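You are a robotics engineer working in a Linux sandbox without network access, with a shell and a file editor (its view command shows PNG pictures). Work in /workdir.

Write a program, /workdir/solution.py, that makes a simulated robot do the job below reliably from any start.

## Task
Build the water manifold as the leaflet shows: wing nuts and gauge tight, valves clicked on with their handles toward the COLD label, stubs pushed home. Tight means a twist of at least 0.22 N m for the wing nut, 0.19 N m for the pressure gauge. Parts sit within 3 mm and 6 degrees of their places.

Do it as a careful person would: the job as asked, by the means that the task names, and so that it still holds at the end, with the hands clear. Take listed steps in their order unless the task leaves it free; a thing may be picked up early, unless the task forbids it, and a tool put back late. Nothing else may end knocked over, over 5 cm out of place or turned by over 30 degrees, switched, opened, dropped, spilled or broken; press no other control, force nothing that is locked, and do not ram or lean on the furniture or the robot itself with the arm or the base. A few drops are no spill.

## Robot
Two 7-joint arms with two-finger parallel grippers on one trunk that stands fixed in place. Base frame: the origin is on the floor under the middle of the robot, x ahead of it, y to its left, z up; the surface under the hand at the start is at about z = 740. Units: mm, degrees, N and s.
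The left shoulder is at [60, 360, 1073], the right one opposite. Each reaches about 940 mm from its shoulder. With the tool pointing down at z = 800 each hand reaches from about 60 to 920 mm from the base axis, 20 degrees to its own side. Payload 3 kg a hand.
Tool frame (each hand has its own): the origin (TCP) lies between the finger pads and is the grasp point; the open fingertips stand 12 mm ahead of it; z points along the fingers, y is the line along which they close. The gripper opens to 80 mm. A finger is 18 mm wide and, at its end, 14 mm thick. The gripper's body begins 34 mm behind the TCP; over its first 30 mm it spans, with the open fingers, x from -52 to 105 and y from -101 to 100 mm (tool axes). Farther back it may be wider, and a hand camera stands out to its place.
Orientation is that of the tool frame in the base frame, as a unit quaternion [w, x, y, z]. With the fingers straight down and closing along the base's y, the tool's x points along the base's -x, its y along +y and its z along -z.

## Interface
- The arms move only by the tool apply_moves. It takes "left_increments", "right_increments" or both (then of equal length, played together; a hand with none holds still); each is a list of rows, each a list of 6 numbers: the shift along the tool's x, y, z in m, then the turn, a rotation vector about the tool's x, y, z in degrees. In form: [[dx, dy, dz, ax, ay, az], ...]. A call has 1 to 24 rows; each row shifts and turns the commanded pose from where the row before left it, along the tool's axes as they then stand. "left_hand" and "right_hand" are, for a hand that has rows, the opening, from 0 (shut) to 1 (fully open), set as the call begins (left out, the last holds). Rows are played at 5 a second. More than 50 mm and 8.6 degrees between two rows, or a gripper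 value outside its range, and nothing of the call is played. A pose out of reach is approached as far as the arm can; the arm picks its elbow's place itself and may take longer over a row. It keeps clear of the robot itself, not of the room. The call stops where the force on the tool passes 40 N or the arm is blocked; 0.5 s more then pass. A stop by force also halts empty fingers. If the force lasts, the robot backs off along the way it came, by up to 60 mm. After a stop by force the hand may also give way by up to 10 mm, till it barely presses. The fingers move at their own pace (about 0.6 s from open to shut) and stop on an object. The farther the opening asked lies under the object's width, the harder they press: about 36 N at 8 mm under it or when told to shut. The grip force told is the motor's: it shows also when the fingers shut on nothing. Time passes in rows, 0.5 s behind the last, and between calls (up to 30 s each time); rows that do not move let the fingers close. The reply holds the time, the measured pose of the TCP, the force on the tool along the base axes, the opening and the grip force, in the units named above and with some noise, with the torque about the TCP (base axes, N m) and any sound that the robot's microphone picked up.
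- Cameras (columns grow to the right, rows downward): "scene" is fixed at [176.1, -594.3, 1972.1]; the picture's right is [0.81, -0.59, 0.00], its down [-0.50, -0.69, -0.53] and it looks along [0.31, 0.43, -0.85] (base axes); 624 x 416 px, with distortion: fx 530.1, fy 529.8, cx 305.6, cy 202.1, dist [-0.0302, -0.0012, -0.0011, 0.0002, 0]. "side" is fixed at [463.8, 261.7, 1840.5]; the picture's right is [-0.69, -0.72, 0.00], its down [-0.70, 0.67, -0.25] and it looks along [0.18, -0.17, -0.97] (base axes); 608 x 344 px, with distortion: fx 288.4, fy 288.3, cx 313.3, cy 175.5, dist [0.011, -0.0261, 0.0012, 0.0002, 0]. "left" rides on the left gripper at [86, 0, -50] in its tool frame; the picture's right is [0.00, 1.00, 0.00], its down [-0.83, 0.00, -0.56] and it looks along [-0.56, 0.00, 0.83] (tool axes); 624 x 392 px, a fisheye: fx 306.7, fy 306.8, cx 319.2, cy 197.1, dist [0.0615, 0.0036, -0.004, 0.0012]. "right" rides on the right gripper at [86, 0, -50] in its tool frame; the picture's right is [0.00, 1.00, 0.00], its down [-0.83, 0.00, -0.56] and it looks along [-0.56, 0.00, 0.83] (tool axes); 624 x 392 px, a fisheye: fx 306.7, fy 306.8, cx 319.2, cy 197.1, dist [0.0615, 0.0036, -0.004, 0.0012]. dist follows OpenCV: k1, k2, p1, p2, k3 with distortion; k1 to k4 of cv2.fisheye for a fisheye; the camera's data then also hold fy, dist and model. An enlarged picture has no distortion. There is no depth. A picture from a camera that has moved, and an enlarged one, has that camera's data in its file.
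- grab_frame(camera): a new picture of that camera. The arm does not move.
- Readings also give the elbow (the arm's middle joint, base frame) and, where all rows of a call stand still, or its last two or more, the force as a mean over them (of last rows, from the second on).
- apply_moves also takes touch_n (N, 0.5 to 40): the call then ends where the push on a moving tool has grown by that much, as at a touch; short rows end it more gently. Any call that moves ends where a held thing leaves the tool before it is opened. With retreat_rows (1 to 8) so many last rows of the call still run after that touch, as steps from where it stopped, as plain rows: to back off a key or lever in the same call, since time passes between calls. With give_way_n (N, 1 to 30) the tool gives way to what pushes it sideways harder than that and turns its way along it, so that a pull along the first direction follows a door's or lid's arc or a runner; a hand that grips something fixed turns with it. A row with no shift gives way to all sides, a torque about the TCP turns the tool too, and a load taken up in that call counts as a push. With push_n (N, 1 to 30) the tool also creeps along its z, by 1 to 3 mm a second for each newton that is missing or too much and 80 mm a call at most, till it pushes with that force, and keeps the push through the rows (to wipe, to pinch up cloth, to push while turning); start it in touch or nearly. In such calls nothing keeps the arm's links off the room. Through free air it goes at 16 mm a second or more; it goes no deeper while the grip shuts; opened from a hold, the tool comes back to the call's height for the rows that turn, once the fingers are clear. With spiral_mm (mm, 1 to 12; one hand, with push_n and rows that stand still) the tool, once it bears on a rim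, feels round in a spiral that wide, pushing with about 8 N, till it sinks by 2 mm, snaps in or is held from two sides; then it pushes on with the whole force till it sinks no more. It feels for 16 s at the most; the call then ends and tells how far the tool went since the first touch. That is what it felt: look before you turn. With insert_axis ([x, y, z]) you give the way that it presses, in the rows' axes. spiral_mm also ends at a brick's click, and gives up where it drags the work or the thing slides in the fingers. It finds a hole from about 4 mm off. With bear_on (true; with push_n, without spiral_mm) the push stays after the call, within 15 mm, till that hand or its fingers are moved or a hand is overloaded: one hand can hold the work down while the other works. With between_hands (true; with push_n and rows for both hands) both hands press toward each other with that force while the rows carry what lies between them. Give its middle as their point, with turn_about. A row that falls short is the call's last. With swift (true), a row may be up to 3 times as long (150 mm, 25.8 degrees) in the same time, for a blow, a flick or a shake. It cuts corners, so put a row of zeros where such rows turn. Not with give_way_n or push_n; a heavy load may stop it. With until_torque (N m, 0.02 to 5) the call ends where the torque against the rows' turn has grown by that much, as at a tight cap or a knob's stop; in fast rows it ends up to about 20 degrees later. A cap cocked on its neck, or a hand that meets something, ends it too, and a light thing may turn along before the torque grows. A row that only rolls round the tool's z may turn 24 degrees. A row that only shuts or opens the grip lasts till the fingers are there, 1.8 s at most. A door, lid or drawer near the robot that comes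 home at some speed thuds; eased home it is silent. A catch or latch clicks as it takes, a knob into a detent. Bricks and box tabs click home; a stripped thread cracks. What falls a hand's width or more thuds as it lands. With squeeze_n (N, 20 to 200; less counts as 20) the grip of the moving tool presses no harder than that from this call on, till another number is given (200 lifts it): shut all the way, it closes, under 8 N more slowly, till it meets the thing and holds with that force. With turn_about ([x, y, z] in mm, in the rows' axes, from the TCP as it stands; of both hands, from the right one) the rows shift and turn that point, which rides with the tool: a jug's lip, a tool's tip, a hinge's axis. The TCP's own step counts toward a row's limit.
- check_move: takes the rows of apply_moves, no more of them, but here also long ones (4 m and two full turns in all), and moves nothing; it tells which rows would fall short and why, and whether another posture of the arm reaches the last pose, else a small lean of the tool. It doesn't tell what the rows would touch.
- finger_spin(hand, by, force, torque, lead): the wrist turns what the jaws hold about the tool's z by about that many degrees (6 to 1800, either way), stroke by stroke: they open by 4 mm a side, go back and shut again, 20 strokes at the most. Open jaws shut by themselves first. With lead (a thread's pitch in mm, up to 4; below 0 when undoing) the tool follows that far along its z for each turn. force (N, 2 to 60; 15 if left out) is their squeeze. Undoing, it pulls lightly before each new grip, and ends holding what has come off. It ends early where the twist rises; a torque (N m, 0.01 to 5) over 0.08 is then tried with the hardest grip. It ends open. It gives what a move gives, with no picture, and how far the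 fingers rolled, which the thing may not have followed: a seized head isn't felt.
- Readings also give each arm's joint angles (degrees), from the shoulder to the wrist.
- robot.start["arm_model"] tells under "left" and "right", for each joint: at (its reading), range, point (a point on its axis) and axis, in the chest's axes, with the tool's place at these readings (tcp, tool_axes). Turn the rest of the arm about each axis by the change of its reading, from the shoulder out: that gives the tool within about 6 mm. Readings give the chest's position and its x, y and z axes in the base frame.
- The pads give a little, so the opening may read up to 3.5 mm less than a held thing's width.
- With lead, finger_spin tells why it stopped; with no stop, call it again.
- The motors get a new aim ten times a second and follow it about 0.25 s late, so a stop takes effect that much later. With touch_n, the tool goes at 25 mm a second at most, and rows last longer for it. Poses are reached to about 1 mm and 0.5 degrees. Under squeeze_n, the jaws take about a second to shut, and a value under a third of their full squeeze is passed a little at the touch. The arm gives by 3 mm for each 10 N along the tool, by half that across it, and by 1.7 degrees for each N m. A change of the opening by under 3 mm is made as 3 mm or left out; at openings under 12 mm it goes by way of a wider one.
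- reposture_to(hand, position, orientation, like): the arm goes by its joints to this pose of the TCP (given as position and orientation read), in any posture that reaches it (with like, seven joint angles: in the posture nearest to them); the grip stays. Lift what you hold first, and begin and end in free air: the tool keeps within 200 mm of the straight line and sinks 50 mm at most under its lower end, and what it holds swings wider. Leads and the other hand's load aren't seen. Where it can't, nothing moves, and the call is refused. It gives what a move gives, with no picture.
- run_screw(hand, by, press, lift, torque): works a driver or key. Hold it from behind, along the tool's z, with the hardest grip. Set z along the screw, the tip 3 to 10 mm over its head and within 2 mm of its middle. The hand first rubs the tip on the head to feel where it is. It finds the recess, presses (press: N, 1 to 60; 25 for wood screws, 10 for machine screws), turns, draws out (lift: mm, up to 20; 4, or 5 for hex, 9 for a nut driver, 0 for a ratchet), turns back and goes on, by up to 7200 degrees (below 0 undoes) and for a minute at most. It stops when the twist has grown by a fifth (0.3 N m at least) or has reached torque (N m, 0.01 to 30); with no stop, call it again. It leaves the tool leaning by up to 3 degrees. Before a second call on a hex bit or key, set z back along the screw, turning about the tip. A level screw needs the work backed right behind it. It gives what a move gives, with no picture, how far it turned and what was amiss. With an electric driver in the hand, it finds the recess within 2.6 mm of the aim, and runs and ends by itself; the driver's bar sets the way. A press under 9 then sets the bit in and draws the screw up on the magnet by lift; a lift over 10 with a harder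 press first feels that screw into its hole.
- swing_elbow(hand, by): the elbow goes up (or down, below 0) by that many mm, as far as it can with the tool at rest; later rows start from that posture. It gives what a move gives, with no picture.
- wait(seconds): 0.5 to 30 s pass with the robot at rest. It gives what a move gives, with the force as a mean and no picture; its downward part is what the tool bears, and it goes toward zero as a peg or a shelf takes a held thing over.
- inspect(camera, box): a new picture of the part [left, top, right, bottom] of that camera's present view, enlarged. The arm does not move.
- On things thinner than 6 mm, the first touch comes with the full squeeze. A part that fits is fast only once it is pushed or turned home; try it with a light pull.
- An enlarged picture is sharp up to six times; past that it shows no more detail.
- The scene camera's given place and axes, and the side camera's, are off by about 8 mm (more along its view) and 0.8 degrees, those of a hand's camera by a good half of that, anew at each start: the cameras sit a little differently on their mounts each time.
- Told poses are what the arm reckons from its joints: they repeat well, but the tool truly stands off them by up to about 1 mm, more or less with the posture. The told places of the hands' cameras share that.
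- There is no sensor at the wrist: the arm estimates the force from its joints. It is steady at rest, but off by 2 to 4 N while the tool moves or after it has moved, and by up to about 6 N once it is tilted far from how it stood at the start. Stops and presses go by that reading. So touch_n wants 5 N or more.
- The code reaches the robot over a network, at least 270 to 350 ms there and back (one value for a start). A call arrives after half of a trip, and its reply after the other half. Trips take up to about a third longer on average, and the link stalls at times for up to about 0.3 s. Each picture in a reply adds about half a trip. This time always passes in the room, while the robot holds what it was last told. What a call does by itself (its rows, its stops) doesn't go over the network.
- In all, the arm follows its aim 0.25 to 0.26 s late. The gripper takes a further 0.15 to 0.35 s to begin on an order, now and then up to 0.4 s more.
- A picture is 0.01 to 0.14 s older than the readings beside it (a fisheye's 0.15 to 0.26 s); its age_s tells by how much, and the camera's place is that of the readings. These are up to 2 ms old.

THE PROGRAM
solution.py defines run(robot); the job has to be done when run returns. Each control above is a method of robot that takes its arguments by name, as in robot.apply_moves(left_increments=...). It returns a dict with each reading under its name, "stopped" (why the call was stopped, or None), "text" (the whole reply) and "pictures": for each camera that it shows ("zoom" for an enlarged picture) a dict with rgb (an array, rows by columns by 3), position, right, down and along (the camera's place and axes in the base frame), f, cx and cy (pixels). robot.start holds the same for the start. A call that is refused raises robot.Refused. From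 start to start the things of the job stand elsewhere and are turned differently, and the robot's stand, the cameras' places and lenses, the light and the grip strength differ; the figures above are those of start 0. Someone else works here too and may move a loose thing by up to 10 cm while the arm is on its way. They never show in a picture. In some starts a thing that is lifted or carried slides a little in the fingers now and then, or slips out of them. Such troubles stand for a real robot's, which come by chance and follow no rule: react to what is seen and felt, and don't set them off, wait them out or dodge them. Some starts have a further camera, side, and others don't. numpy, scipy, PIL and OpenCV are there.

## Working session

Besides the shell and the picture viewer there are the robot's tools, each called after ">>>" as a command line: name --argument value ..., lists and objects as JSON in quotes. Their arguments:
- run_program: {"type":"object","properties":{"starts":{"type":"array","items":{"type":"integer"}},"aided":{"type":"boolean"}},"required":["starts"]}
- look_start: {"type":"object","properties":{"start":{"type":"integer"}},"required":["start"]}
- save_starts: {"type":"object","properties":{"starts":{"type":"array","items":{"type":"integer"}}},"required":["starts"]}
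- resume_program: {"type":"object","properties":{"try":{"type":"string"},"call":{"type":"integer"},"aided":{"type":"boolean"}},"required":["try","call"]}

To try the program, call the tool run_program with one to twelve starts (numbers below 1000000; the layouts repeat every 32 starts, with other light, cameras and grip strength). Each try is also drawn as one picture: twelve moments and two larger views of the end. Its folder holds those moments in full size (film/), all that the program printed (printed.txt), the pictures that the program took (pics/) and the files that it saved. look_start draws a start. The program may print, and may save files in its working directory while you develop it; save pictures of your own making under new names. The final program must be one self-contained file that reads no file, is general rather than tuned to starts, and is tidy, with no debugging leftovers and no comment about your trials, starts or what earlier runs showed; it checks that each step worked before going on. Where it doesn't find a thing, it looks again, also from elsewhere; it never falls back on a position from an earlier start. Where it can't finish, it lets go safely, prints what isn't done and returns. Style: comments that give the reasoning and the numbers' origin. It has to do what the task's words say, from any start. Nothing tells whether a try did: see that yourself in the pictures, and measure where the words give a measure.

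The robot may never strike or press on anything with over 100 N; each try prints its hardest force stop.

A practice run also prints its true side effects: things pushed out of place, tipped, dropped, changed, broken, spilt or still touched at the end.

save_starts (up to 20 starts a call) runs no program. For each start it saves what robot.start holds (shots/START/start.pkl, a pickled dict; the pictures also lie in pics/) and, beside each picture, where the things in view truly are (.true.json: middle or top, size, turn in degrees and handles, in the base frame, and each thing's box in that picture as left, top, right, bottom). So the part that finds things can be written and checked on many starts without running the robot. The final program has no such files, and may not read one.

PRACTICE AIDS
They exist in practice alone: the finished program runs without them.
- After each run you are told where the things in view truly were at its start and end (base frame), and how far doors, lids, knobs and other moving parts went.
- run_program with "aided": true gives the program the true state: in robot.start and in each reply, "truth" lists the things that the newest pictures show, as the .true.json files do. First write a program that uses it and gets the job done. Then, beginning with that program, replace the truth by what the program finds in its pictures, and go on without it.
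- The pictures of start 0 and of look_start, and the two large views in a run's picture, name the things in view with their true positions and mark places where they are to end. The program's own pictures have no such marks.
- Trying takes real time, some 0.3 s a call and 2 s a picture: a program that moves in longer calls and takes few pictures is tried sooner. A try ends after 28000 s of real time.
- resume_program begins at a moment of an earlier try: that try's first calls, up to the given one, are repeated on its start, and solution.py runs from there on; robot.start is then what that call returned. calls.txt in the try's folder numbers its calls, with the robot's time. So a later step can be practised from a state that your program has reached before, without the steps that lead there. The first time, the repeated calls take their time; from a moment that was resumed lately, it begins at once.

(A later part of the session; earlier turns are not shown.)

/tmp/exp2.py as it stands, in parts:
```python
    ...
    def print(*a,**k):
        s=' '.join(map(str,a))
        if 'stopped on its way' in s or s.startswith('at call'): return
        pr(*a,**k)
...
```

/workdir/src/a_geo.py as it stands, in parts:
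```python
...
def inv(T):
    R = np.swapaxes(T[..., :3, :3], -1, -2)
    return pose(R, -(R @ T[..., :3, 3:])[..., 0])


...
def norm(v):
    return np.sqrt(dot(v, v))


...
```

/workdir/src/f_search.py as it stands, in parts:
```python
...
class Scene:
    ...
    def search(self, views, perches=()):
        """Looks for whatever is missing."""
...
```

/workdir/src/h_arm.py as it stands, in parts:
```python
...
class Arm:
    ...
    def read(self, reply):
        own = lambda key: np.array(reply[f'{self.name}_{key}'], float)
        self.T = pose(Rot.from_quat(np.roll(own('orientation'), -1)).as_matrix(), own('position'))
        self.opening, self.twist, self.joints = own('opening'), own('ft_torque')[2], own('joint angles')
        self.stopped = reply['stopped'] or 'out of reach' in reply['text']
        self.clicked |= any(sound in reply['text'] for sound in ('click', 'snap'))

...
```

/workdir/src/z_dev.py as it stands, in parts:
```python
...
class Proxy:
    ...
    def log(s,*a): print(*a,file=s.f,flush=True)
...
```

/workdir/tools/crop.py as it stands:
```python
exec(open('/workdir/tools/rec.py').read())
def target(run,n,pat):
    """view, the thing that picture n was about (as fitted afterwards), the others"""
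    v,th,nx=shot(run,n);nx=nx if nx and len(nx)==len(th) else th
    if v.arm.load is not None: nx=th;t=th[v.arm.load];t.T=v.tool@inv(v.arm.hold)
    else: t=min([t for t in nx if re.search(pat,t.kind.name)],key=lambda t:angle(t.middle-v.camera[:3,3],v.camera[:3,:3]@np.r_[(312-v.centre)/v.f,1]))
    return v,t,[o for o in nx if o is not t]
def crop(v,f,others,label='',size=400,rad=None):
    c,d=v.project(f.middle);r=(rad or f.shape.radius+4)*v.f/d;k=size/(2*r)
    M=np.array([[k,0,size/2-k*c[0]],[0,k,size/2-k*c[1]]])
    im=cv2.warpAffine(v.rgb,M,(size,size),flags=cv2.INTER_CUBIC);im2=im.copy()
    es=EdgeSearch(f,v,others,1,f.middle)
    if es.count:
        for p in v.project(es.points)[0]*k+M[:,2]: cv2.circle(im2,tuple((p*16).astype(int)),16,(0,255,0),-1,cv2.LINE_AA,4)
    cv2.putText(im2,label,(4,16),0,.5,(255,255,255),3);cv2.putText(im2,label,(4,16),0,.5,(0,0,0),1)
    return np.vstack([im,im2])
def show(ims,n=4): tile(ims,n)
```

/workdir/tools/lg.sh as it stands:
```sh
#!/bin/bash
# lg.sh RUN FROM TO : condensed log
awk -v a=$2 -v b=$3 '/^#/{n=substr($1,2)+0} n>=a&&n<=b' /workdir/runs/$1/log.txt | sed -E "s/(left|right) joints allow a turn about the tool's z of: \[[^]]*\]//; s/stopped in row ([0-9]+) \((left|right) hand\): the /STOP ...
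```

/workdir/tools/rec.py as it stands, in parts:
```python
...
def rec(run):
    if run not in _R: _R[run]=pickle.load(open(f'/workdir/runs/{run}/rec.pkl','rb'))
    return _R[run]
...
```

```bash
cd /workdir && tools/lg.sh 037_start179 655 730 | grep -v "^ [a-z].*tilt" | cut -c1-210
```

```text
 fit board (6, 3) q 0.38 e 0.58 [ 0.3 0.1 -0.2 -0.2 0 0 ]
 fit red stub (5, 2) q 0.74 [-0.8 0 2.4 -0.2 -0.9 2.5]
== pick @655 t 1550 right blue stub at [ 713.9 -357.3 793.6] lean 5/5 to [615.2 17.2 827.7] cold stub 2 cost 1.3
#656 cpu 1.0 t 1555.7 r n16 d428 a40 hand: 1.0 p [ 713.6 -356.7 877.2] F [-0.6 0.4 -0.6] Mz 0.02 o 80.0 
== see_loose @656 t 1556 right 
 fit blue stub (10, 5) q 0.65 [-0.4 0.3 1.8 -0.5 -0.3 16.7]
 fit blue stub (6, 3) q 0.64 [ 0.5 -0.7 0.7 -0.1 0 -5 ]
 fit blue stub (6, 3) q 0.63 [ 0.1 -0.4 0.7 -0.1 0 8.7]
#658 t 1561.0 r n6 d47 a3 touch_n: 8, hand: 0.32 p [ 714.7 -356.5 830.7] F [-0.3 -0.9 -0.2] Mz 0.15 o 25.2 
#659 t 1562.4 r n1 d0 a0 hand: 0.0 p [ 714.7 -356.6 830.7] F [-0.2 -0.9 -0.2] Mz 0.15 o 15.1 
== carry @659 t 1562 right blue stub at [ 714 -357.7 794 ] lean 5/5 to [615.2 17.2 827.7] cold stub 2 cost 0.7
#660 t 1566.6 r n16 d502 a27 p [615.2 18.5 957.3] F [ 0.3 -1.2 -1 ] Mz 0.22 o 14.5 
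 fit blue stub (3, 2) q 0.46 [-1.6 1.1 -0.4 0.8 1.8 0.6]
 fit blue stub (6, 3) q 0.51 [-2.5 1.6 -2.2 0.9 2.2 -4.2]
== insert @661 t 1567 right blue stub at [612.9 19.3 918.1] lean 5/5 to [615.2 17.2 827.7] cold stub 2 cost 0.7
 fit blue stub (3, 2) q 0.53 [-0.1 0 -0.1 0.6 0.6 1.4]
 fit blue stub (6, 3) q 0.54 [ 1.8 -1.1 -3 0.9 1.9 -3.1]
 fit board (6, 3) q 0.41 e 0.56 [ 0.1 0.5 -0.1 -0.3 0.2 -0.2]
#663 cpu 1.2 t 1570.9 r n3 d19 a3 touch_n: 8 p [616.9 18.6 941.3] F [-0.9 -0.6 3.8] Mz 0.01 o 14.5 
 fit blue stub (3, 2) q 0.54 [ 0.2 -0.2 -0.1 -0.2 0 0.8]
 fit blue stub (6, 3) q 0.53 [-0.3 0 0.3 -0.6 -0.5 -3.7]
 fit board (3,) q 0.42 e 0.59 [ 0.3 0.2 -0.1 -0.2 0.1 0 ]
 fit blue valve (2,) q 0.65 [ 0.6 -0.1 0.4 0 0.3 0.3]
#665 cpu 1.0 t 1573.9 r n16 d32 a0 touch_n: 8 p [617.1 18.4 941.4] F [-0.3 0.4 -0.4] Mz 0.06 o 14.5 STOP4 force
#666 t 1575.8 r n16 d32 a0 touch_n: 14 p [617.2 18.4 941.3] F [-1.4 -0.7 -0.2] Mz 0.06 o 14.5 STOP5 force
#667 t 1593.3 r n1 d0 a0 push_n: 12, spiral_mm: 4, insert_axis: [-0.03, 0.01, 1.0] p [619.9 16 939.4] F [1.2 1.1 4.8] Mz 0.21 o 14.8 the right tool went since the first touch: [3.2, -2.8, -1.9]
#668 t 1594.3 r n1 d0 a0 p [619.8 15.9 939.4] F [0.7 0.8 5.3] Mz 0.22 o 14.8 
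#669 t 1595.7 r n3 d3 a1 touch_n: 8 p [616.9 17 939.3] F [ 1.6 -0.2 5 ] Mz 0.12 o 14.8 
 fit blue stub (3, 2) q 0.57 [ 1.3 -0.1 0.2 1.1 0 0.8]
 fit blue stub (6, 3) q 0.56 [ 1.4 -0.2 0.2 1.1 0 2.2]
 fit board (3,) q 0.42 e 0.60 [ 0.1 0.3 0.1 -0.2 0 0 ]
 fit blue valve (2,) q 0.65 [ 0.4 -0.5 0.4 0.5 0 -0.4]
#671 t 1598.7 r n16 d32 a1 touch_n: 8 p [615.2 18 939 ] F [-0.4 -0.4 0.8] Mz 0.15 o 14.8 STOP4 force
#672 t 1601.0 r n16 d30 a0 touch_n: 14 p [614.8 18.3 938.7] F [0 0.7 1 ] Mz 0.12 o 14.8 STOP7 force
#673 t 1618.4 r n1 d0 a0 push_n: 12, spiral_mm: 4, insert_axis: [-0.02, 0.02, 1.0] p [611.2 20.6 936.3] F [ 0.1 -0.7 7.7] Mz 0.05 o 14.8 the right tool went since the first touch: [-3.5, 2.8, -2.5]
#674 t 1619.4 r n1 d3 a0 p [610.8 20.2 936.5] F [1.9 0.1 2.4] Mz 0.06 o 14.8 
#675 t 1620.8 r n3 d5 a1 touch_n: 8 p [614.1 17.9 936.9] F [-0.2 0.7 2.4] Mz 0.04 o 14.8 
 fit blue stub (3, 2) q 0.53 [-0.5 -0.5 -0.3 -2.7 -2.2 0.4]
 fit blue stub (6, 3) q 0.58 [ 1 -1.2 2.1 -0.6 1.6 5.5]
 fit board (3,) q 0.42 e 0.60 [-0.1 0.1 0.1 -0.1 0 0 ]
 fit blue valve (2,) q 0.65 [ 0.2 -0.5 0.3 0.7 -0.1 -0.6]
#677 cpu 1.0 t 1623.9 r n16 d31 a2 touch_n: 8 p [613.7 18.4 936.9] F [ 0.8 -0.3 -1 ] Mz 0.01 o 14.8 STOP4 force
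#678 t 1626.0 r n16 d30 a0 touch_n: 14 p [613.8 19.2 936.5] F [-0.8 -0.1 -0.1] Mz -0.04 o 14.8 STOP6 force
#679 t 1643.4 r n1 d0 a0 push_n: 12, spiral_mm: 4, insert_axis: [-0.0, 0.0, 1.0] p [614.1 15.9 935.6] F [2.7 1.5 6.8] Mz 0.10 o 15.1 the right tool went since the first touch: [0.3, -3.1, -1.0]
#680 t 1644.5 r n1 d2 a0 p [613.7 15.8 935.7] F [2.6 2 4.8] Mz 0.09 o 15.1 
!! SETBACK the cold stub 2 does not go in
== free_hand @680 t 1644 left
#681 t 1645.9 l n1 d0 a0 hand: 0.55 p [ 419.8 559.8 1050.1] F [0.4 0.3 0.5] Mz 0.09 o 43.5 
#682 t 1647.1 l n2 d0 a0 p [ 419.8 559.9 1050 ] F [0.3 0.2 0.6] Mz 0.06 o 43.5 
== free_hand @682 t 1647 right
#683 t 1648.6 r n3 d0 a0 p [613.3 15.8 935.6] F [1.9 1.9 4.8] Mz 0.08 o 15.1 
#684 t 1650.2 r n4 d20 a0 p [612.7 15.1 952.6] F [-0.5 -0.2 0.5] Mz 0.00 o 15.1 
#685 t 1652.6 r n7 d156 a3 p [494.7 -29.1 894.5] F [ 2 -0.1 -0.8] Mz 0.22 o 15.1 
#686 t 1658.1 r n24 d88 a0 touch_n: 8 p [494.4 -29.2 828.4] F [ 0.9 -0.7 -0.1] Mz 0.09 o 15.1 STOP15 force
#687 t 1659.3 r n1 d0 a0 hand: 0.31 p [494.4 -29.2 828.4] F [ 0.8 -0.4 -0.7] Mz 0.09 o 24.9 
#688 t 1661.1 r n5 d46 a0 p [494.3 -29.6 874 ] F [ 0.5 -0.9 -2 ] Mz 0.04 o 24.9 
== survey @688 t 1661
#689 t 1663.1 r n3 d52 a14 hand: 1.0 p [480.1 -23.5 923.3] F [ 1.3 -0.2 -1.2] Mz 0.36 o 79.8 
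#691 t 1667.3 r n14 d29 a106 hand: 1.0 p [493.4 -49.1 923.5] F [ 1 -0.5 -1.6] Mz 0.04 o 79.8 
#693 t 1672.0 r n16 d537 a81 p [ 418.1 -558.3 1050.3] F [ 1.3 0.3 -1.2] Mz -0.05 o 79.8 
#694 t 1674.0 l n6 d164 a31 hand: 1.0 p [ 497.4 420 1086.1] F [-0.6 -1.6 1.2] Mz 0.09 o 79.5 
#696 t 1677.2 l n9 d246 a59 hand: 1.0 p [ 551.4 180.1 1067.9] F [-1.1 0.1 0 ] Mz 0.15 o 79.5 
#698 t 1680.2 l n8 d148 a53 hand: 1.0 p [ 681.5 110.1 1077.2] F [0.7 2.1 0.1] Mz 0.12 o 79.5 
#700 t 1683.5 l n9 d222 a60 hand: 1.0 p [ 460.3 139 1079 ] F [ 0.6 -0.1 0.1] Mz 0.17 o 79.5 
#702 t 1687.7 l n13 d428 a69 hand: 1.0 p [ 762.2 444.1 1081.3] F [-1.2 1.9 -0.5] Mz 0.01 o 79.5 
#704 t 1693.0 l n19 d362 a128 p [ 419.4 559.4 1050.9] F [ 1.4 0.1 -0.2] Mz 0.03 o 79.5 
#705 t 1695.7 r n6 d164 a31 hand: 1.0 p [ 496.4 -419.7 1086 ] F [ 2.3 0 -0.8] Mz 0.06 o 79.8 
#707 t 1698.9 r n9 d248 a58 hand: 1.0 p [ 550 -178.5 1067.9] F [-0.4 -0.4 0.6] Mz 0.06 o 79.8 
#709 t 1701.9 r n8 d148 a53 hand: 1.0 p [ 680.8 -109.8 1077 ] F [ 0 -1.1 -0.3] Mz 0.03 o 79.8 
#711 t 1705.8 r n9 d222 a60 hand: 1.0 p [ 460.6 -137.1 1076.9] F [ 0.7 -1.1 -0.5] Mz 0.11 o 79.8 
#713 t 1709.8 r n13 d428 a69 hand: 1.0 p [ 760.7 -442.8 1080 ] F [-0.7 -0.9 -2.2] Mz 0.11 o 79.8 
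 missing [] mounts [array([-0.9, -2.8, 1.1, 0 , 0.2, -0.1]), array([ 3.5, -1.7, -2 , 0.2, 0.3, -0.4])]
== pick @714 t 1710 right blue stub at [499.1 -31.8 786 ] lean 0/0 to [614.9 17.4 829.2] cold stub 2 cost 1.2
#715 cpu 34.2 t 1744.4 r n16 d539 a45 hand: 1.0 p [500.5 -30.1 867.2] F [-0.5 -0.7 0 ] Mz 0.18 o 79.8 
== see_loose @715 t 1744 right 
 fit blue stub (10, 5) q 0.71 [ 1.6 -0.6 1.7 0.2 0.1 5.7]
 fit blue stub (6, 3) q 0.73 [-0.8 0.2 1.2 0.1 -0.2 10 ]
 fit blue stub (6, 3) q 0.72 [ 0.7 -0.4 1.1 0.1 -0.1 -5.8]
#717 t 1749.2 r n6 d45 a1 touch_n: 8, hand: 0.32 p [499.7 -31.6 823.1] F [ 0 -0.7 -0.8] Mz 0.13 o 25.8 
#718 t 1750.6 r n1 d0 a0 hand: 0.0 p [499.7 -31.5 823.2] F [-0.1 -0.7 -0.7] Mz 0.12 o 15.1 
== carry @718 t 1751 right blue stub at [499.9 -32.2 786.4] lean 0/0 to [614.9 17.4 829.2] cold stub 2 cost 0.5
#719 t 1753.5 r n10 d230 a17 p [616.2 17.9 958.1] F [ 0.2 -1.4 -0.8] Mz 0.06 o 15.1 
 fit blue stub (3, 2) q 0.71 [ 0.7 -0.6 0.6 0.3 0.2 -0.4]
 fit blue stub (6, 3) q 0.72 [ 1 -0.8 0.9 0.4 0.4 -1.9]
== insert @720 t 1754 right blue stub at [616.3 16.6 922 ] lean 0/0 to [614.9 17.4 829.2] cold stub 2 cost 0.5
 fit blue stub (3, 2) q 0.69 [ 0.1 0 0.2 0.1 0.1 -1.3]
 fit blue stub (6, 3) q 0.69 [ 0.3 -0.1 0.3 0.1 0.2 -2.4]
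 fit board (6, 3) q 0.44 e 0.54 [ 0.9 -0.1 -0.8 -0.2 -0.1 -0.1]
#722 cpu 1.0 t 1757.8 r n3 d25 a1 touch_n: 8 p [614.5 19.3 935.6] F [-0.1 0 -0.7] Mz -0.01 o 15.1 
 fit blue stub (3, 2) q 0.71 [ 0.3 -0.3 0.3 0 0.1 -0.3]
 fit blue stub (6, 3) q 0.71 [ 0.5 -0.4 0.5 0.1 0.2 -1.9]
 fit board (3,) q 0.39 e 0.56 [-0.1 1 -0.7 0.2 0 -0.1]
 fit blue valve (2,) q 0.45 [ 0.5 -1.8 0.1 0.6 -0.1 -0.5]
#724 t 1763.1 r n16 d32 a0 touch_n: 8 p [615.3 17.7 911.5] F [ 0.1 0.8 -0.1] Mz 0.07 o 15.1 STOP16 force
== push @724 t 1763 right 
#725 t 1765.2 r n6 d10 a0 touch_n: 13.0 p [615.6 18 911.2] F [-0.4 0.4 -1 ] Mz 0.15 o 15.1 STOP6 force
#726 t 1768.0 r n11 d21 a0 touch_n: 26 p [616.1 17.6 910.9] F [1.1 0.7 1.7] Mz 0.24 o 15.1 STOP10 force
#727 t 1769.4 r n1 d0 a0 hand: 0.31 p [614.7 16.6 909.8] F [ 0 -0.9 -1.7] Mz 0.20 o 25.2 
#728 t 1771.3 r n5 d46 a0 p [614.6 17.4 956.7] F [ 0.3 -0.4 -1.3] Mz 0.16 o 25.2 
 fit board (6, 3) q 0.41 e 0.59 [-0.2 -0.6 -1 0.1 0.1 0 ]
 fit blue stub (5, 2) q 0.71 [0.2 0.9 3.3 0.5 0.7 0.7]
== pick @729 t 1771 right blue stub at [ 724.6 -402.1 793.6] lean 0/0 to [617.9 -32.5 826.9] cold stub 3 cost 1.5
#730 cpu 1.0 t 1776.5 r n14 d452 a42 hand: 1.0 p [ 726.6 -402.2 877.7] F [-0.6 -0.3 -2.3] Mz 0.12 o 80.0 
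== see_loose @730 t 1776 right 
```

```bash
cd /workdir && cat tools/sv.py tools/rec.py; cat > /tmp/ins.py <<'EOF'
import re,glob,sys,collections
tot=collections.Counter()
for r in sorted(glob.glob('/workdir/runs/03[57]*')):
    try: L=open(r+'/log.txt').read().split('\n')
    except: continue
    cur=None
    for l in L+['== advance']:
        if l.startswith('== advance') and cur:
            kind=re.search(r'(manifold|strap|nut|gauge|valve|stub)',cur[0])[1];key='spiral' if cur[2] else 'second' if cur[1] else 'first';tot[kind,key]+=1
            if cur[2] or (cur[1] and kind=='stub'): print(r[-3:],cur[0][10:30],kind,re.search(r'lean \d+/\d+ to \[.*\] (.*) cost',cur[0])[1],re.search(r'lean \d+/(\d+)',cur[0])[1],cur[2],cur[3][-1:] )
            cur=None
        if l.startswith('== insert'): cur=[l,0,[],[]]
        if cur and "'touch_n': 14" in l: cur[1]+=1
        if cur and 'spiral_mm' in l: cur[2].append(re.search(r'first touch: (\[.*?\])',l)[1] if 'first touch' in l else '?')
        if cur and re.search(r'fit .*\(5, 2\)',l): cur[3].append(l.split('e 0.00')[1][:17])
print(sorted(tot.items()))
EOF
python3 /tmp/ins.py
```

```text
# recorded surveys: surveys(run) -> list of (first call, [picture calls], truth or None, dropped kind)
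exec(open('/workdir/tools/crop.py').read())
import ast
def surveys(run):
    out=[];cur=None;drop=at=None
    for l in open(f'/workdir/runs/{run}/log.txt'):
        if l.startswith('FORCED'): drop=re.match(r'[a-z ]+',l[12:])[0].strip();at=np.array(l[l.index('[')+1:l.index(']')].split(),float)
        if l.startswith('== survey'): cur=dict(pics=[],truth=None,drop=drop,run=run,at=at);out.append(cur);drop=None
        elif l.startswith('    missing'): last=cur;cur=None
        elif l.startswith('TRUTH'): last['truth']=ast.literal_eval(l[6:])
        elif cur is not None and l.startswith('#') and ' pic ' in l: cur['pics'].append(int(l.split()[0][1:]))
    return [s for s in out if len(s['pics'])>=10]
def scene_at(run,n):
    d=[r for r in rec(run)[0] if r[0]==n][0][3];S=Scene();S.things=state(d);S.bench=None
    if d['bench']:
        into,size=d['bench'];S.bench=lambda x,y,margin=0:(np.abs(apply(into,np.stack(np.broadcast_arrays(x,y,0),-1))[...,:2])<np.array(size)/2-margin).all(-1)
    return S
def survey_at(run,call): return [s for s in surveys(run) if s['pics'][0]>=call][0]
def views_of(s,k=0):
    m=len(s['pics']);m=m if m<20 else m//2
    return [shot(s['run'],n)[0] for n in s['pics'][m*k:m*k+m]]
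def patch(views,p,rad=90,size=300,n=2,things=()):
    p=np.array(p,float);vv=[v for v in views if v.shows(p,-15) and sample(v.free,v.project(p)[0][None,None])[0,0]>.9]
    vv.sort(key=lambda v:norm(v.camera[:3,3]-p));ims=[]
    for v in vv[:n]:
        c,d=v.project(p);k=size/(2*rad*v.f/d);M=np.array([[k,0,size/2-k*c[0]],[0,k,size/2-k*c[1]]]);im=cv2.warpAffine(v.rgb,M,(size,size),flags=cv2.INTER_CUBIC)
        for t in things:
            es=EdgeSearch(t,v,[],1,t.middle)
            for q in (v.project(es.points)[0]*k+M[:,2] if es.count else []): cv2.circle(im,tuple((q*16).astype(int)),8,(0,255,0),-1,cv2.LINE_AA,4)
        ims.append(im)
    return ims
import sys;ARGS=sys.argv[1:];sys.argv=sys.argv[:1]
exec(open('/workdir/tools/fake.py').read())
_R={}
def rec(run):
    if run not in _R: _R[run]=pickle.load(open(f'/workdir/runs/{run}/rec.pkl','rb'))
    return _R[run]
def state(d):
    th=[Thing(KINDS[n],T,g) for n,T,g in d['things']];b=[t for t in th if t.kind is BOARD]
    for i,f in d['seats']:
        if i is not None: b[0].riders.append(th[i])
    return th
def shot(run,n):
    """view, things (as believed before), things (as believed at the next dump), index of the load"""
    R,S=rec(run);_,_,k,d=[r for r in R if r[0]==n][0];f=sorted(glob.glob(f'/workdir/runs/{run}/pics/*_zoom.png'),key=lambda f:int(f.split('/')[-1].split('_')[0]))[::-1][sum(r[1]=='inspect' and r[0]>n for r in R)][:-4]
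    p=json.load(open(f+'.json'));p['rgb']=cv2.imread(f+'.png')[...,::-1].copy()
    a=A(k['camera']);m=d['arms'][k['camera']=='right'];a.mount,a.wood,_,a.load,a.hold,a.opening=m
    nxt=sorted([(r[0]-.5,r[3]) for r in R if r[1]=='inspect' and r[0]>n]+[(c,s) for c,s in S.items() if c>=n],key=lambda x:x[0])
    return View(p,a),state(d),state(nxt[0][1]) if nxt else None
def pics(run,pat):
    """picture numbers whose following log lines match"""
    out=[];n=None;ctx=''
    for l in open(f'/workdir/runs/{run}/log.txt'):
        if l.startswith('==') and not l.startswith('== see_load'): ctx=l
        if l.startswith('#') and ' pic ' in l: n=int(l.split()[0][1:]);c=ctx
        elif n and l.startswith('      fit') and re.search(pat,c+l,re.S): out.append((n,c.split()[1],l.split('fit ')[1].split(' (')[0]));n=None
    return out
import re
def job_at(run,call):
    R=Fake(int(run.split('start')[1])%32,0);R.start=pickle.load(open(f'/workdir/runs/{run}/start.pkl','rb'));J=Job(R);d=rec(run)[1][call]
    th=J.scene.things=[Thing(KINDS[n],T,g) for n,T,g in d['things']];J.surveys=d['surveys']
    for x,(i,fast) in zip(sum(J.steps,[]),d['seats']):
        x.fast=fast
        if i is not None: x.thing=th[i];J.scene.board.riders.append(th[i])
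    for a,(a.mount,a.wood,a.aim,i,a.hold,a.opening) in zip(J.arms,d['arms']): a.load=None if i is None else th[i]
    into,size=d['bench']
    J.scene.bench=lambda x,y,margin=0:(np.abs(apply(into,np.stack(np.broadcast_arrays(x,y,0),-1))[...,:2])<np.array(size)/2-margin).all(-1)
    return J
129 @260 t 588 left gaug gauge gauge 0 ['[-0.5, 0.8, -4.1]'] [' [ 0.2  0.7 -1.3 ']
129 @520 t 1216 right bl stub cold stub 1 5 [] [' [-0.2 -0.2  2.5 ']
129 @536 t 1252 right re stub hot stub 2 0 [] [' [ 0.1 -0.4  1.3 ']
129 @552 t 1288 right bl stub cold stub 2 1 [] [' [-0.3 -0.2  2.7 ']
131 @530 t 1383 right bl stub cold stub 2 5 [] [' [-0.4  0.   3.3 ']
131 @605 t 1572 right bl stub cold stub 3 0 [] [' [-0.2 -1.2  2.2 ']
132 @274 t 592 left gaug gauge gauge 10 ['[-0.2, 0.8, -3.5]'] [' [ 0.1  1.1 -0.8 ']
132 @606 t 1388 left red stub hot stub 1 5 [] [' [-0.2 -0.3  2.8 ']
135 @636 t 1479 right bl stub cold stub 2 6 [] [' [-0.5 -0.3  2.1 ']
142 @598 t 1385 right bl stub cold stub 3 0 [] [' [ 0.1 -0.7  1.2 ']
143 @228 t 577 right win nut wing nut at the inlet end 40 ['[-2.5, 0.8, -0.5]'] [' [-0.1 -0.3 -0.3 ']
143 @303 t 774 left gaug gauge gauge 0 ['[-1.0, -0.5, -3.7]'] [' [-0.   0.4 -0.8 ']
143 @556 t 1458 right bl stub cold stub 2 0 ['[-0.1, -0.2, -17.3]'] [' [-0.7 -1.6  3.6 ']
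143 @581 t 1519 right bl stub cold stub 3 0 ['[-0.4, 0.0, -1.5]'] [' [-1.8 -0.4  3.9 ']
160 @200 t 465 right win nut wing nut at the inlet end 45 ['[-1.9, -0.8, -4.8]'] [' [-0.2 -0.  -1.  ']
160 @543 t 1279 right re stub hot stub 1 15 [] [' [-0.8 -0.9  1.3 ']
160 @559 t 1312 right bl stub cold stub 1 5 [] [' [-0.9 -0.4  0.6 ']
160 @575 t 1348 right re stub hot stub 2 20 ['[-0.4, -0.3, -0.9]'] [' [-1.8 -0.4  1.1 ']
160 @592 t 1400 right bl stub cold stub 2 10 [] [' [-1.6 -1.2  1.7 ']
160 @608 t 1436 right bl stub cold stub 3 15 [] [' [-2.1 -0.6  2.2 ']
165 @239 t 577 right win nut wing nut at the inlet end 45 ['[-0.4, -0.8, -4.8]'] [' [ 0.3 -0.5 -1.  ']
165 @332 t 776 left gaug gauge gauge 0 ['[-0.3, 0.2, 0.0]'] [' [ 0.1  0.5 -0.6 ']
165 @615 t 1478 right re stub hot stub 1 1 [] [' [-0.4  0.   2.5 ']
165 @661 t 1581 right bl stub cold stub 2 0 [] [' [-0.6 -1.7  4.  ']
165 @685 t 1635 right bl stub cold stub 3 5 ['[0.3, 0.8, -17.1]'] [' [-0.6 -2.1  3.5 ']
172 @123 t 322 right win nut wing nut at the closed end 40 ['[-0.1, -0.5, -5.0]'] [' [-0.4 -0.1 -1.  ']
172 @566 t 1350 right bl stub cold stub 2 5 ['[0.6, -0.4, -17.1]'] [' [-0.3 -0.5  3.7 ']
172 @591 t 1405 right bl stub cold stub 3 5 [] [' [-0.2 -0.7  2.6 ']
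173 @132 t 326 right win nut wing nut at the closed end 44 ['[-0.6, -1.2, -4.9]'] [' [ 0.2 -1.  -0.8 ']
173 @634 t 1477 right re stub hot stub 1 0 [] [' [-1.3 -1.3  2.8 ']
176 @291 t 678 left gaug gauge gauge 10 ['[-2.2, 1.6, -3.1]'] [' [-0.1  0.8 -0.8 ']
176 @583 t 1368 right bl stub cold stub 3 0 [] [' [-0.2 -1.2  3.9 ']
176 @607 t 1419 right re stub hot stub 2 0 [] [' [-0.6 -0.5  2.7 ']
177 @515 t 1246 right bl stub cold stub 1 0 ['[-0.4, 0.3, -0.2]'] [' [-0.9 -0.9  2.  ']
177 @532 t 1298 right re stub hot stub 1 5 [] [' [-1.1 -0.7  1.7 ']
177 @563 t 1368 right bl stub cold stub 3 0 ['[0.2, 0.6, -17.1]'] [' [ 0.4 -0.1  1.7 ']
177 @580 t 1408 right re stub hot stub 2 0 ['[-1.0, 0.2, -17.4]'] [' [-0.6 -1.2  1.6 ']
179 @158 t 416 right win nut wing nut at the closed end 10 ['[0.0, -0.7, -5.0]'] [' [ 0.2 -1.  -0.3 ']
179 @630 t 1498 right bl stub cold stub 1 0 [] [' [-0.2  0.2  2.  ']
179 @661 t 1567 right bl stub cold stub 2 5 ['[3.2, -2.8, -1.9]', '[-3.5, 2.8, -2.5]', '[0.3, -3.1, -1.0]'] []
181 @225 t 584 right win nut wing nut at the closed end 45 ['[-1.3, 0.5, -0.6]'] [' [-0.5 -0.8 -0.8 ']
[(('gauge', 'first'), 9), (('gauge', 'spiral'), 5), (('manifold', 'first'), 31), (('nut', 'first'), 22), (('nut', 'spiral'), 7), (('strap', 'first'), 30), (('stub', 'first'), 38), (('stub', 'second'), 20), (('stub', 'spiral'), 9), (('valve', 'first'), 66), (('valve', 'second'), 2)]
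```

```bash
cd /workdir && cat src/d_vision.py | sed -n 95,269p; cat tools/crop.py | head -20
```

```text
        uv, depth = self.project(point)
        margin = radius * self.f / depth
        return depth > 30 and (uv > -margin).all() and (uv < self.rgb.shape[1::-1] + margin).all()


def sight_fingers(views):
    """A first measure of where a camera sits, good to 1 mm: the two black patches that stay put
    in like views from several places are the open fingertips."""
    view = views[0]
    dark = np.uint8(np.median([v.maps[BLACK] for v in views], 0) > 127)
    dark = cv2.morphologyEx(dark, cv2.MORPH_OPEN, np.ones((9, 9)))
    _, _, sizes, middles = cv2.connectedComponentsWithStats(dark)
    middles = middles[1 + np.argsort(-sizes[1:, cv2.CC_STAT_AREA])[:2]]
    rays = np.c_[(middles[np.argsort(middles[:, 0])] - view.centre) / view.f, np.ones(len(middles))]
    tips = apply(inv(CAMERA), [[-1.6, -46, 2.3], [-1.6, 46, 2.3]])
    if len(rays) == 2:
        place = tips.mean(0) - rays.mean(0) * norm(tips[1] - tips[0]) / norm(rays[1] - rays[0])
        if norm(place) < 25:
            view.arm.mount = shift(*place)
    for view in views:
        view.cover_fingers()


def in_sight(points, thing, view, others):
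    """Which points of a thing are in the picture, hidden by no finger, no other thing and not by itself."""
    eye = view.camera[:3, 3]
    spread = lambda t: np.degrees(np.arcsin(min(1, t.shape.radius / norm(t.middle - eye))))
    seen = sample(view.free, view.project(points)[0][None])[0] > 0.99
    for other in dict.fromkeys([thing, *others]):
        if angle(other.middle - eye, thing.middle - eye) < spread(other) + spread(thing):
            into, swell = inv(other.T), -0.2 if other is thing else 0.3
            seen[seen] = ~other.shape.hides(apply(into, points[seen]), apply(into, eye), swell)
    return seen


class EdgeSearch:
    """The edges of the picture that lie across a thing's outline, within reach mm of it.
    J tells how the outline moves in the picture as the thing shifts, and turns about the pivot."""

    def __init__(self, thing, view, others, reach, pivot):
        shape, camera = thing.shape, view.camera
        seen, rim = shape.outline(apply(inv(thing.T), camera[:3, 3]))
        points = apply(thing.T, shape.edge[seen])
        uv, depth = view.project(points)
        keep = in_sight(points, thing, view, others) if len(seen) else np.zeros(0, bool)
        self.count = keep.sum()
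        if not self.count:
            return
        seen, rim, points, uv, depth = seen[keep], rim[keep], points[keep], uv[keep], depth[keep]
        R = thing.T[:3, :3]
        along = view.project(points + shape.tangent[seen] @ R.T)[0] - uv
        across = unit(along)[:, ::-1] * [1, -1]
        outward = view.project(points + (shape.side_a + shape.side_b)[seen] @ R.T)[0] - uv
        across *= np.where((outward * across).sum(1) < 0, -1, 1)[:, None]
        self.scale = view.f / np.median(depth)
        # Each sample counts by the length of edge that it stands for.
        self.weight = np.minimum(norm(along) * shape.length[seen] / 4, 1.5)
        self.points = points
        # The shift of an edge in the picture for a shift of its point in the room.
        self.rate = np.c_[across * view.f, -((uv - view.centre) * across).sum(1)] / depth[:, None]
        self.rate = self.rate @ camera[:3, :3].T

        self.span = int(max(reach * self.scale, 3)) + 2
        steps = np.arange(-self.span, self.span + 1)
        line = uv[:, None] + steps[:, None] * across[:, None]
        gx, gy = (sample(s, line) / np.float32(256) for s in view.slopes)
        nx, ny = across.T[:, :, None, None]
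        steep = norm(gx * nx + gy * ny)
        left, mid, right = steep[:, :-2], steep[:, 1:-1], steep[:, 2:]
        strength = np.maximum(mid - norm(gx * ny - gy * nx)[:, 1:-1] - 1, 0)
        strength *= (mid >= left) & (mid > right) & (sample(view.free, line)[:, 1:-1] > 0.99)
        where = steps[1:-1] + 0.5 * (left - right) / np.minimum(left - 2 * mid + right, -1e-6)
        merit = strength / (strength + 4)
        # On a rim the true edge has the piece's own colour inside and another outside.
        # A search that reaches far would meet too many other edges, so it takes only these.
        colours, doubt = shape.edge_colour[seen], 0.45 * (reach < 9)
        belief = np.full_like(merit, float(reach < 9))
        for colour in set(colours[rim]) - {WOOD, UNSURE}:
            rows = rim & (colours == colour)
            out = 2 * across[rows, None]
            inner, outer = (view.share(colour, line[rows, 1:-1] + s) for s in (-out, out))
            belief[rows] = doubt + (1 - doubt) * ramp(inner - outer, 0, 0.5)
        merit *= belief
        best = np.argsort(-merit, 1)[:, :5]
        self.where, self.merit, strength = (np.take_along_axis(a, best, 1) for a in (where, merit, strength))
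        self.strong = strength / (strength + 1.5)
        self.J = np.c_[self.rate, np.cross(points - pivot, self.rate)]

    def match(self, moved, width):
        """For each sample, once moved by so many pixels: its edge, and how much to trust it."""
        trust = self.merit / (1 + ((self.where - moved[..., None]) / width) ** 2) ** 2
        best = trust.argmax(-1)
        return self.where[np.arange(self.count), best], trust.max(-1) * self.weight

    def support(self):
        """How much of the outline lies on an edge, and how much outline there is."""
        near = np.exp(-(self.where / (0.9 + 0.25 * self.scale)) ** 2)
        return ((self.strong * near).max(1) * self.weight).sum(), self.weight.sum()


def searches_for(thing, views, others, reach):
    parts = [thing, *thing.riders]
    found = [(view, EdgeSearch(part, view, [*parts, *others], reach, thing.middle))
             for part in parts for view in views if view.shows(part.middle, part.shape.radius)]
    return [(view, s) for view, s in found if s.count]


def snap(thing, views, others, reach):
    """Moves the thing to the best of many short fits. One alone may catch on a parallel edge."""
    searches = [s for _, s in searches_for(thing, views, others, reach)]
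    # The starts are spread so that the outline moves by about half the reach in each of them.
    motion = np.vstack([s.J / s.scale for s in searches] + [np.zeros((1, 6))])
    narrowness = np.diag(thing.give ** -2) + motion.T @ motion / len(motion) / (reach / 3) ** 2
    steps = np.random.default_rng(0).normal(size=(40, 6)) @ np.linalg.inv(np.linalg.cholesky(narrowness))
    steps *= np.linspace(0, 1.2, 40)[:, None]
    for narrowing in (0.3, 0.3, 0.2, 0.2, 0.12, 0.12, 0.06):
        H, g = np.tile(np.diag(thing.give ** -2), (len(steps), 1, 1)), np.zeros_like(steps)
        score = -((steps / thing.give) ** 2).sum(1) / 2
        for s in searches:
            width = max(narrowing * reach * s.scale, 1.5)
            target, trust = s.match(steps @ s.J.T, width)
            weighted = s.J.T * trust[:, None] / max(1.5, width / 2) ** 2
            H += weighted @ s.J
            g += (weighted @ target[..., None])[..., 0]
            score += trust.sum(1)
        steps = np.linalg.solve(H, g[..., None])[..., 0]
    thing.budge(steps[score.argmax()])


def fit(things, views, others=(), reaches=(2, 1), slack=0.5, calibrate=False):
    """Moves the things till their outlines lie on the edges in all views (Gauss-Newton).

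    A thing's give says how far it may leave its pose. Each view may be off by slack mm, the arm's
    own error; with calibrate, the cameras' mounts are found as well."""
    arms = list(dict.fromkeys(view.arm for view in views)) if calibrate else []
    slacks, mounts = 6 * len(things), 6 * len(things) + 3 * len(views)
    prior = np.concatenate([thing.give for thing in things] + [np.full(3 * len(views), slack)]
                           + [[1, 1, 1, 0.01, 0.01, 0.01]] * len(arms)) ** -2.0
    drift = np.zeros(len(prior))
    drift[slacks:mounts] = np.ravel([view.slack for view in views])
    for reach in reaches:
        terms = []
        for i, thing in enumerate(things):
            for view, s in searches_for(thing, views, [*things, *others], reach):
                index = [6 * i + np.arange(6), slacks + 3 * views.index(view) + np.arange(3)]
                J = [s.J, -s.rate]
                if calibrate:
                    index.append(mounts + 6 * arms.index(view.arm) + np.arange(6))
                    lever = np.cross(s.points - view.camera[:3, 3], s.rate)
                    J += [-s.rate @ view.told[:3, :3], -lever @ view.told[:3, :3]]
                terms.append((s, np.concatenate(index), np.hstack(J)))
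        step = np.zeros(len(prior))
        for narrowing in (0.6, 0.6, 0.45, 0.45, 0.3, 0.3):
            H, g = np.diag(prior), -prior * drift
            for s, index, J in terms:
                width = max(narrowing * reach * s.scale, 1.3)
                target, trust = s.match(J @ step[index], width)
                # Neighbouring samples share their errors, so each counts as 1.5 px uncertain.
                weighted = J.T * trust / max(1.5, width / 2) ** 2
                H[np.ix_(index, index)] += weighted @ J
                g[index] += weighted @ target
            step = np.linalg.solve(H, g)
        drift += step
        for i, thing in enumerate(things):
            thing.budge(step[6 * i:6 * i + 6])
        for j, view in enumerate(views):
            view.slack = view.slack + step[slacks + 3 * j:slacks + 3 * j + 3]
        for k, arm in enumerate(arms):
            arm.mount = nudge(arm.mount, step[mounts + 6 * k:mounts + 6 * k + 6])


def edge_score(thing, views, others=()):
    """The share of the thing's visible outline that lies on edges in the pictures."""
    hit, length = sum((s.support() for _, s in searches_for(thing, views, others, 0.5)), np.array([0, 10]))
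    return hit / length
exec(open('/workdir/tools/rec.py').read())
def target(run,n,pat):
    """view, the thing that picture n was about (as fitted afterwards), the others"""
    v,th,nx=shot(run,n);nx=nx if nx and len(nx)==len(th) else th
    if v.arm.load is not None: nx=th;t=th[v.arm.load];t.T=v.tool@inv(v.arm.hold)
    else: t=min([t for t in nx if re.search(pat,t.kind.name)],key=lambda t:angle(t.middle-v.camera[:3,3],v.camera[:3,:3]@np.r_[(312-v.centre)/v.f,1]))
    return v,t,[o for o in nx if o is not t]
def crop(v,f,others,label='',size=400,rad=None):
    c,d=v.project(f.middle);r=(rad or f.shape.radius+4)*v.f/d;k=size/(2*r)
    M=np.array([[k,0,size/2-k*c[0]],[0,k,size/2-k*c[1]]])
    im=cv2.warpAffine(v.rgb,M,(size,size),flags=cv2.INTER_CUBIC);im2=im.copy()
    es=EdgeSearch(f,v,others,1,f.middle)
    if es.count:
        for p in v.project(es.points)[0]*k+M[:,2]: cv2.circle(im2,tuple((p*16).astype(int)),16,(0,255,0),-1,cv2.LINE_AA,4)
    cv2.putText(im2,label,(4,16),0,.5,(255,255,255),3);cv2.putText(im2,label,(4,16),0,.5,(0,0,0),1)
    return np.vstack([im,im2])
def show(ims,n=4): tile(ims,n)
```

```bash
cd /workdir && cat > /tmp/st.py <<'EOF'
exec(open('/workdir/tools/crop.py').read())
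for run in sorted(os.path.basename(r) for r in glob.glob('/workdir/runs/03[57]*')):
    try: R,S=rec(run)
    except: continue
    L=open(f'/workdir/runs/{run}/log.txt').read().split('== insert')[1:]
    for blk in L:
        blk=blk.split('== advance')[0]
        if ' stub at' not in blk.split('\n')[0] or 'SETBACK' in blk: continue
        ns=[int(m) for m in re.findall(r'#(\d+) cpu \S+ pic',blk)];side='right' in blk.split('\n')[0][:22]
        key='spiral' if 'spiral_mm' in blk else 'second' if "'touch_n': 14" in blk else 'first'
        g=lambda n:[r for r in R if r[0]==n][0][3]['arms'][side]
        out=[]
        for n in(ns[0]-1,ns[-1]):
            G=inv(g(n)[4]);ax=G[:3,2]*np.sign(-G[2,2]);b=G[:3,3] if G[2,2]<0 else G[:3,3]+90*G[:3,2]
            at=b-ax*(b@ax);out.append((at,b,ax))
        (a0,b0,x0),(a1,b1,x1)=out
        print(run[-3:],key.ljust(6),'lean %3.0f'%np.degrees(np.arctan2(x0[0],-x0[2])),'at tcp',(a1-a0)[:2],'bottom',(b1-b0),'len %.1f'%norm(b1))
EOF
python3 /tmp/st.py
```

```text
129 first  lean  -0 at tcp [2.04 0.31] bottom [1.18 0.23 0.17] len 82.2
129 second lean   5 at tcp [1.43 0.21] bottom [ 0.76  0.16 -0.7 ] len 81.2
129 second lean  -0 at tcp [1.78 0.26] bottom [ 1.2   0.1  -0.53] len 81.5
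129 second lean  -0 at tcp [2.36 0.37] bottom [ 1.15  0.24 -0.96] len 81.0
129 first  lean  -0 at tcp [2.81 0.47] bottom [ 2.07 -0.12 -1.31] len 80.7
131 first  lean   0 at tcp [2.04 0.24] bottom [ 1.05  0.08 -1.23] len 80.8
131 first  lean   0 at tcp [2.25 0.18] bottom [ 1.49  0.02 -1.15] len 80.9
131 second lean   5 at tcp [1.8  0.19] bottom [ 1.74  0.15 -1.28] len 80.6
131 first  lean   5 at tcp [0.08 0.92] bottom [0.24 0.56 0.85] len 82.8
131 second lean   0 at tcp [2.1  0.17] bottom [ 1.62  0.45 -1.03] len 81.0
132 first  lean  -0 at tcp [1.67 0.27] bottom [ 0.58  0.11 -1.66] len 80.3
132 second lean  -5 at tcp [2.61 0.34] bottom [ 2.19 -0.31 -0.91] len 81.3
132 first  lean  -0 at tcp [ 0.87 -0.29] bottom [ 0.51  0.31 -0.58] len 81.4
132 first  lean   0 at tcp [ 1.33 -0.43] bottom [ 1.11  0.38 -1.71] len 80.3
132 first  lean   0 at tcp [ 1.06 -0.13] bottom [ 0.32  0.14 -0.64] len 81.4
135 first  lean  -0 at tcp [ 1.16 -0.1 ] bottom [ 0.3  -0.17 -0.23] len 81.8
135 first  lean  -0 at tcp [ 1.02 -0.16] bottom [ 0.32 -0.04  0.61] len 82.6
135 second lean  -5 at tcp [ 0.94 -0.08] bottom [ 0.64 -0.07  0.27] len 82.3
135 first  lean  -5 at tcp [ 1.3  -0.11] bottom [0.59 0.22 0.06] len 82.1
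135 first  lean  -0 at tcp [ 1.52 -0.11] bottom [ 0.73 -0.28 -0.46] len 81.5
142 first  lean  -0 at tcp [1.48 0.22] bottom [ 0.63  0.5  -1.25] len 80.8
142 first  lean  -0 at tcp [2.05 0.27] bottom [ 1.62  0.02 -0.53] len 81.5
142 first  lean   0 at tcp [1.24 0.27] bottom [ 0.84 -0.13 -0.67] len 81.3
142 first  lean  -5 at tcp [1.94 0.22] bottom [ 1.43 -0.08 -1.02] len 81.1
142 second lean   0 at tcp [2.58 0.27] bottom [ 1.79 -0.01 -1.19] len 80.8
143 first  lean   0 at tcp [0.67 0.42] bottom [ 0.95  0.   -0.32] len 81.7
143 first  lean -10 at tcp [-0.78  0.38] bottom [ 1.28 -0.38  0.4 ] len 82.6
143 spiral lean  -0 at tcp [3.28 0.56] bottom [ 2.33 -0.32 -1.38] len 80.7
143 spiral lean   0 at tcp [2.83 0.51] bottom [ 1.64  0.12 -1.72] len 80.3
143 first  lean  -0 at tcp [1.88 0.77] bottom [ 1.94  0.08 -0.83] len 81.2
160 second lean -15 at tcp [0.58 0.42] bottom [ 0.84  0.54 -0.39] len 81.8
160 second lean  -5 at tcp [1.33 0.33] bottom [ 0.07  0.17 -0.29] len 81.7
160 spiral lean -20 at tcp [1.16 0.42] bottom [ 0.94  0.32 -0.77] len 81.6
160 second lean -10 at tcp [2.53 0.28] bottom [ 1.89 -0.53 -0.74] len 81.6
160 second lean -15 at tcp [2.36 0.43] bottom [ 1.56 -0.06 -0.41] len 82.0
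165 second lean  -0 at tcp [0.   0.37] bottom [-0.29  0.26  0.9 ] len 82.9
165 first  lean  -5 at tcp [-0.23  0.35] bottom [ 1.2  -0.03  0.85] len 83.0
165 first  lean   0 at tcp [1.14 0.41] bottom [ 0.75  0.45 -0.86] len 81.1
165 second lean  -0 at tcp [2.67 0.47] bottom [ 1.18  0.84 -0.8 ] len 81.2
165 spiral lean  -5 at tcp [1.08 0.33] bottom [ 0.56  0.32 -0.65] len 81.4
172 first  lean -10 at tcp [0.38 0.49] bottom [ 1.37 -0.42  0.19] len 82.4
172 first  lean  -5 at tcp [2.16 0.41] bottom [ 1.19  0.81 -1.04] len 81.1
172 first  lean -10 at tcp [0.41 0.5 ] bottom [ 0.79  0.71 -0.36] len 81.8
172 spiral lean  -5 at tcp [1.91 0.44] bottom [ 0.8   0.5  -0.33] len 81.7
172 second lean  -5 at tcp [2.33 0.42] bottom [ 1.44  0.7  -1.44] len 80.7
173 second lean   0 at tcp [ 1.68 -0.02] bottom [ 0.88  0.05 -0.48] len 81.5
173 first  lean   0 at tcp [ 1.85 -0.04] bottom [ 1.14 -0.49 -1.13] len 80.9
173 first  lean   5 at tcp [ 1.44 -0.08] bottom [ 0.5  -0.09 -0.2 ] len 81.8
173 first  lean  -5 at tcp [ 1.93 -0.08] bottom [ 0.95 -0.42 -0.25] len 81.8
173 first  lean  -0 at tcp [ 2.48 -0.03] bottom [ 1.51 -0.53 -0.4 ] len 81.6
176 first  lean   0 at tcp [2.  0.2] bottom [ 1.36  0.8  -0.69] len 81.3
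176 first  lean   0 at tcp [0.52 0.17] bottom [0.44 0.3  0.47] len 82.5
176 first  lean   0 at tcp [2.65 0.36] bottom [ 1.59  0.22 -0.93] len 81.1
176 second lean   0 at tcp [2.99 0.2 ] bottom [ 1.22  0.52 -0.98] len 81.0
176 second lean   0 at tcp [1.65 0.2 ] bottom [ 0.88  0.24 -0.86] len 81.1
177 spiral lean   0 at tcp [1.1  0.53] bottom [0.75 0.9  0.28] len 82.3
177 second lean  -5 at tcp [1.1  0.29] bottom [ 0.99  0.23 -0.61] len 81.5
177 first  lean   0 at tcp [0.49 0.52] bottom [ 0.81  0.33 -0.22] len 81.8
177 spiral lean  -0 at tcp [1.02 0.48] bottom [0.47 0.41 0.39] len 82.4
177 spiral lean  -0 at tcp [1.14 0.5 ] bottom [ 0.38 -0.05 -0.4 ] len 81.6
179 second lean   0 at tcp [1.76 0.33] bottom [ 2.07 -0.34 -0.83] len 81.2
179 first  lean  -5 at tcp [0.45 0.36] bottom [ 0.32  0.09 -0.55] len 81.5
179 first  lean   0 at tcp [1.64 0.37] bottom [ 0.97  0.05 -0.78] len 81.3
179 first  lean   0 at tcp [1.61 0.37] bottom [ 0.96  0.07 -0.97] len 81.0
179 first  lean   0 at tcp [1.6  0.47] bottom [ 0.99  0.43 -1.18] len 80.8
```

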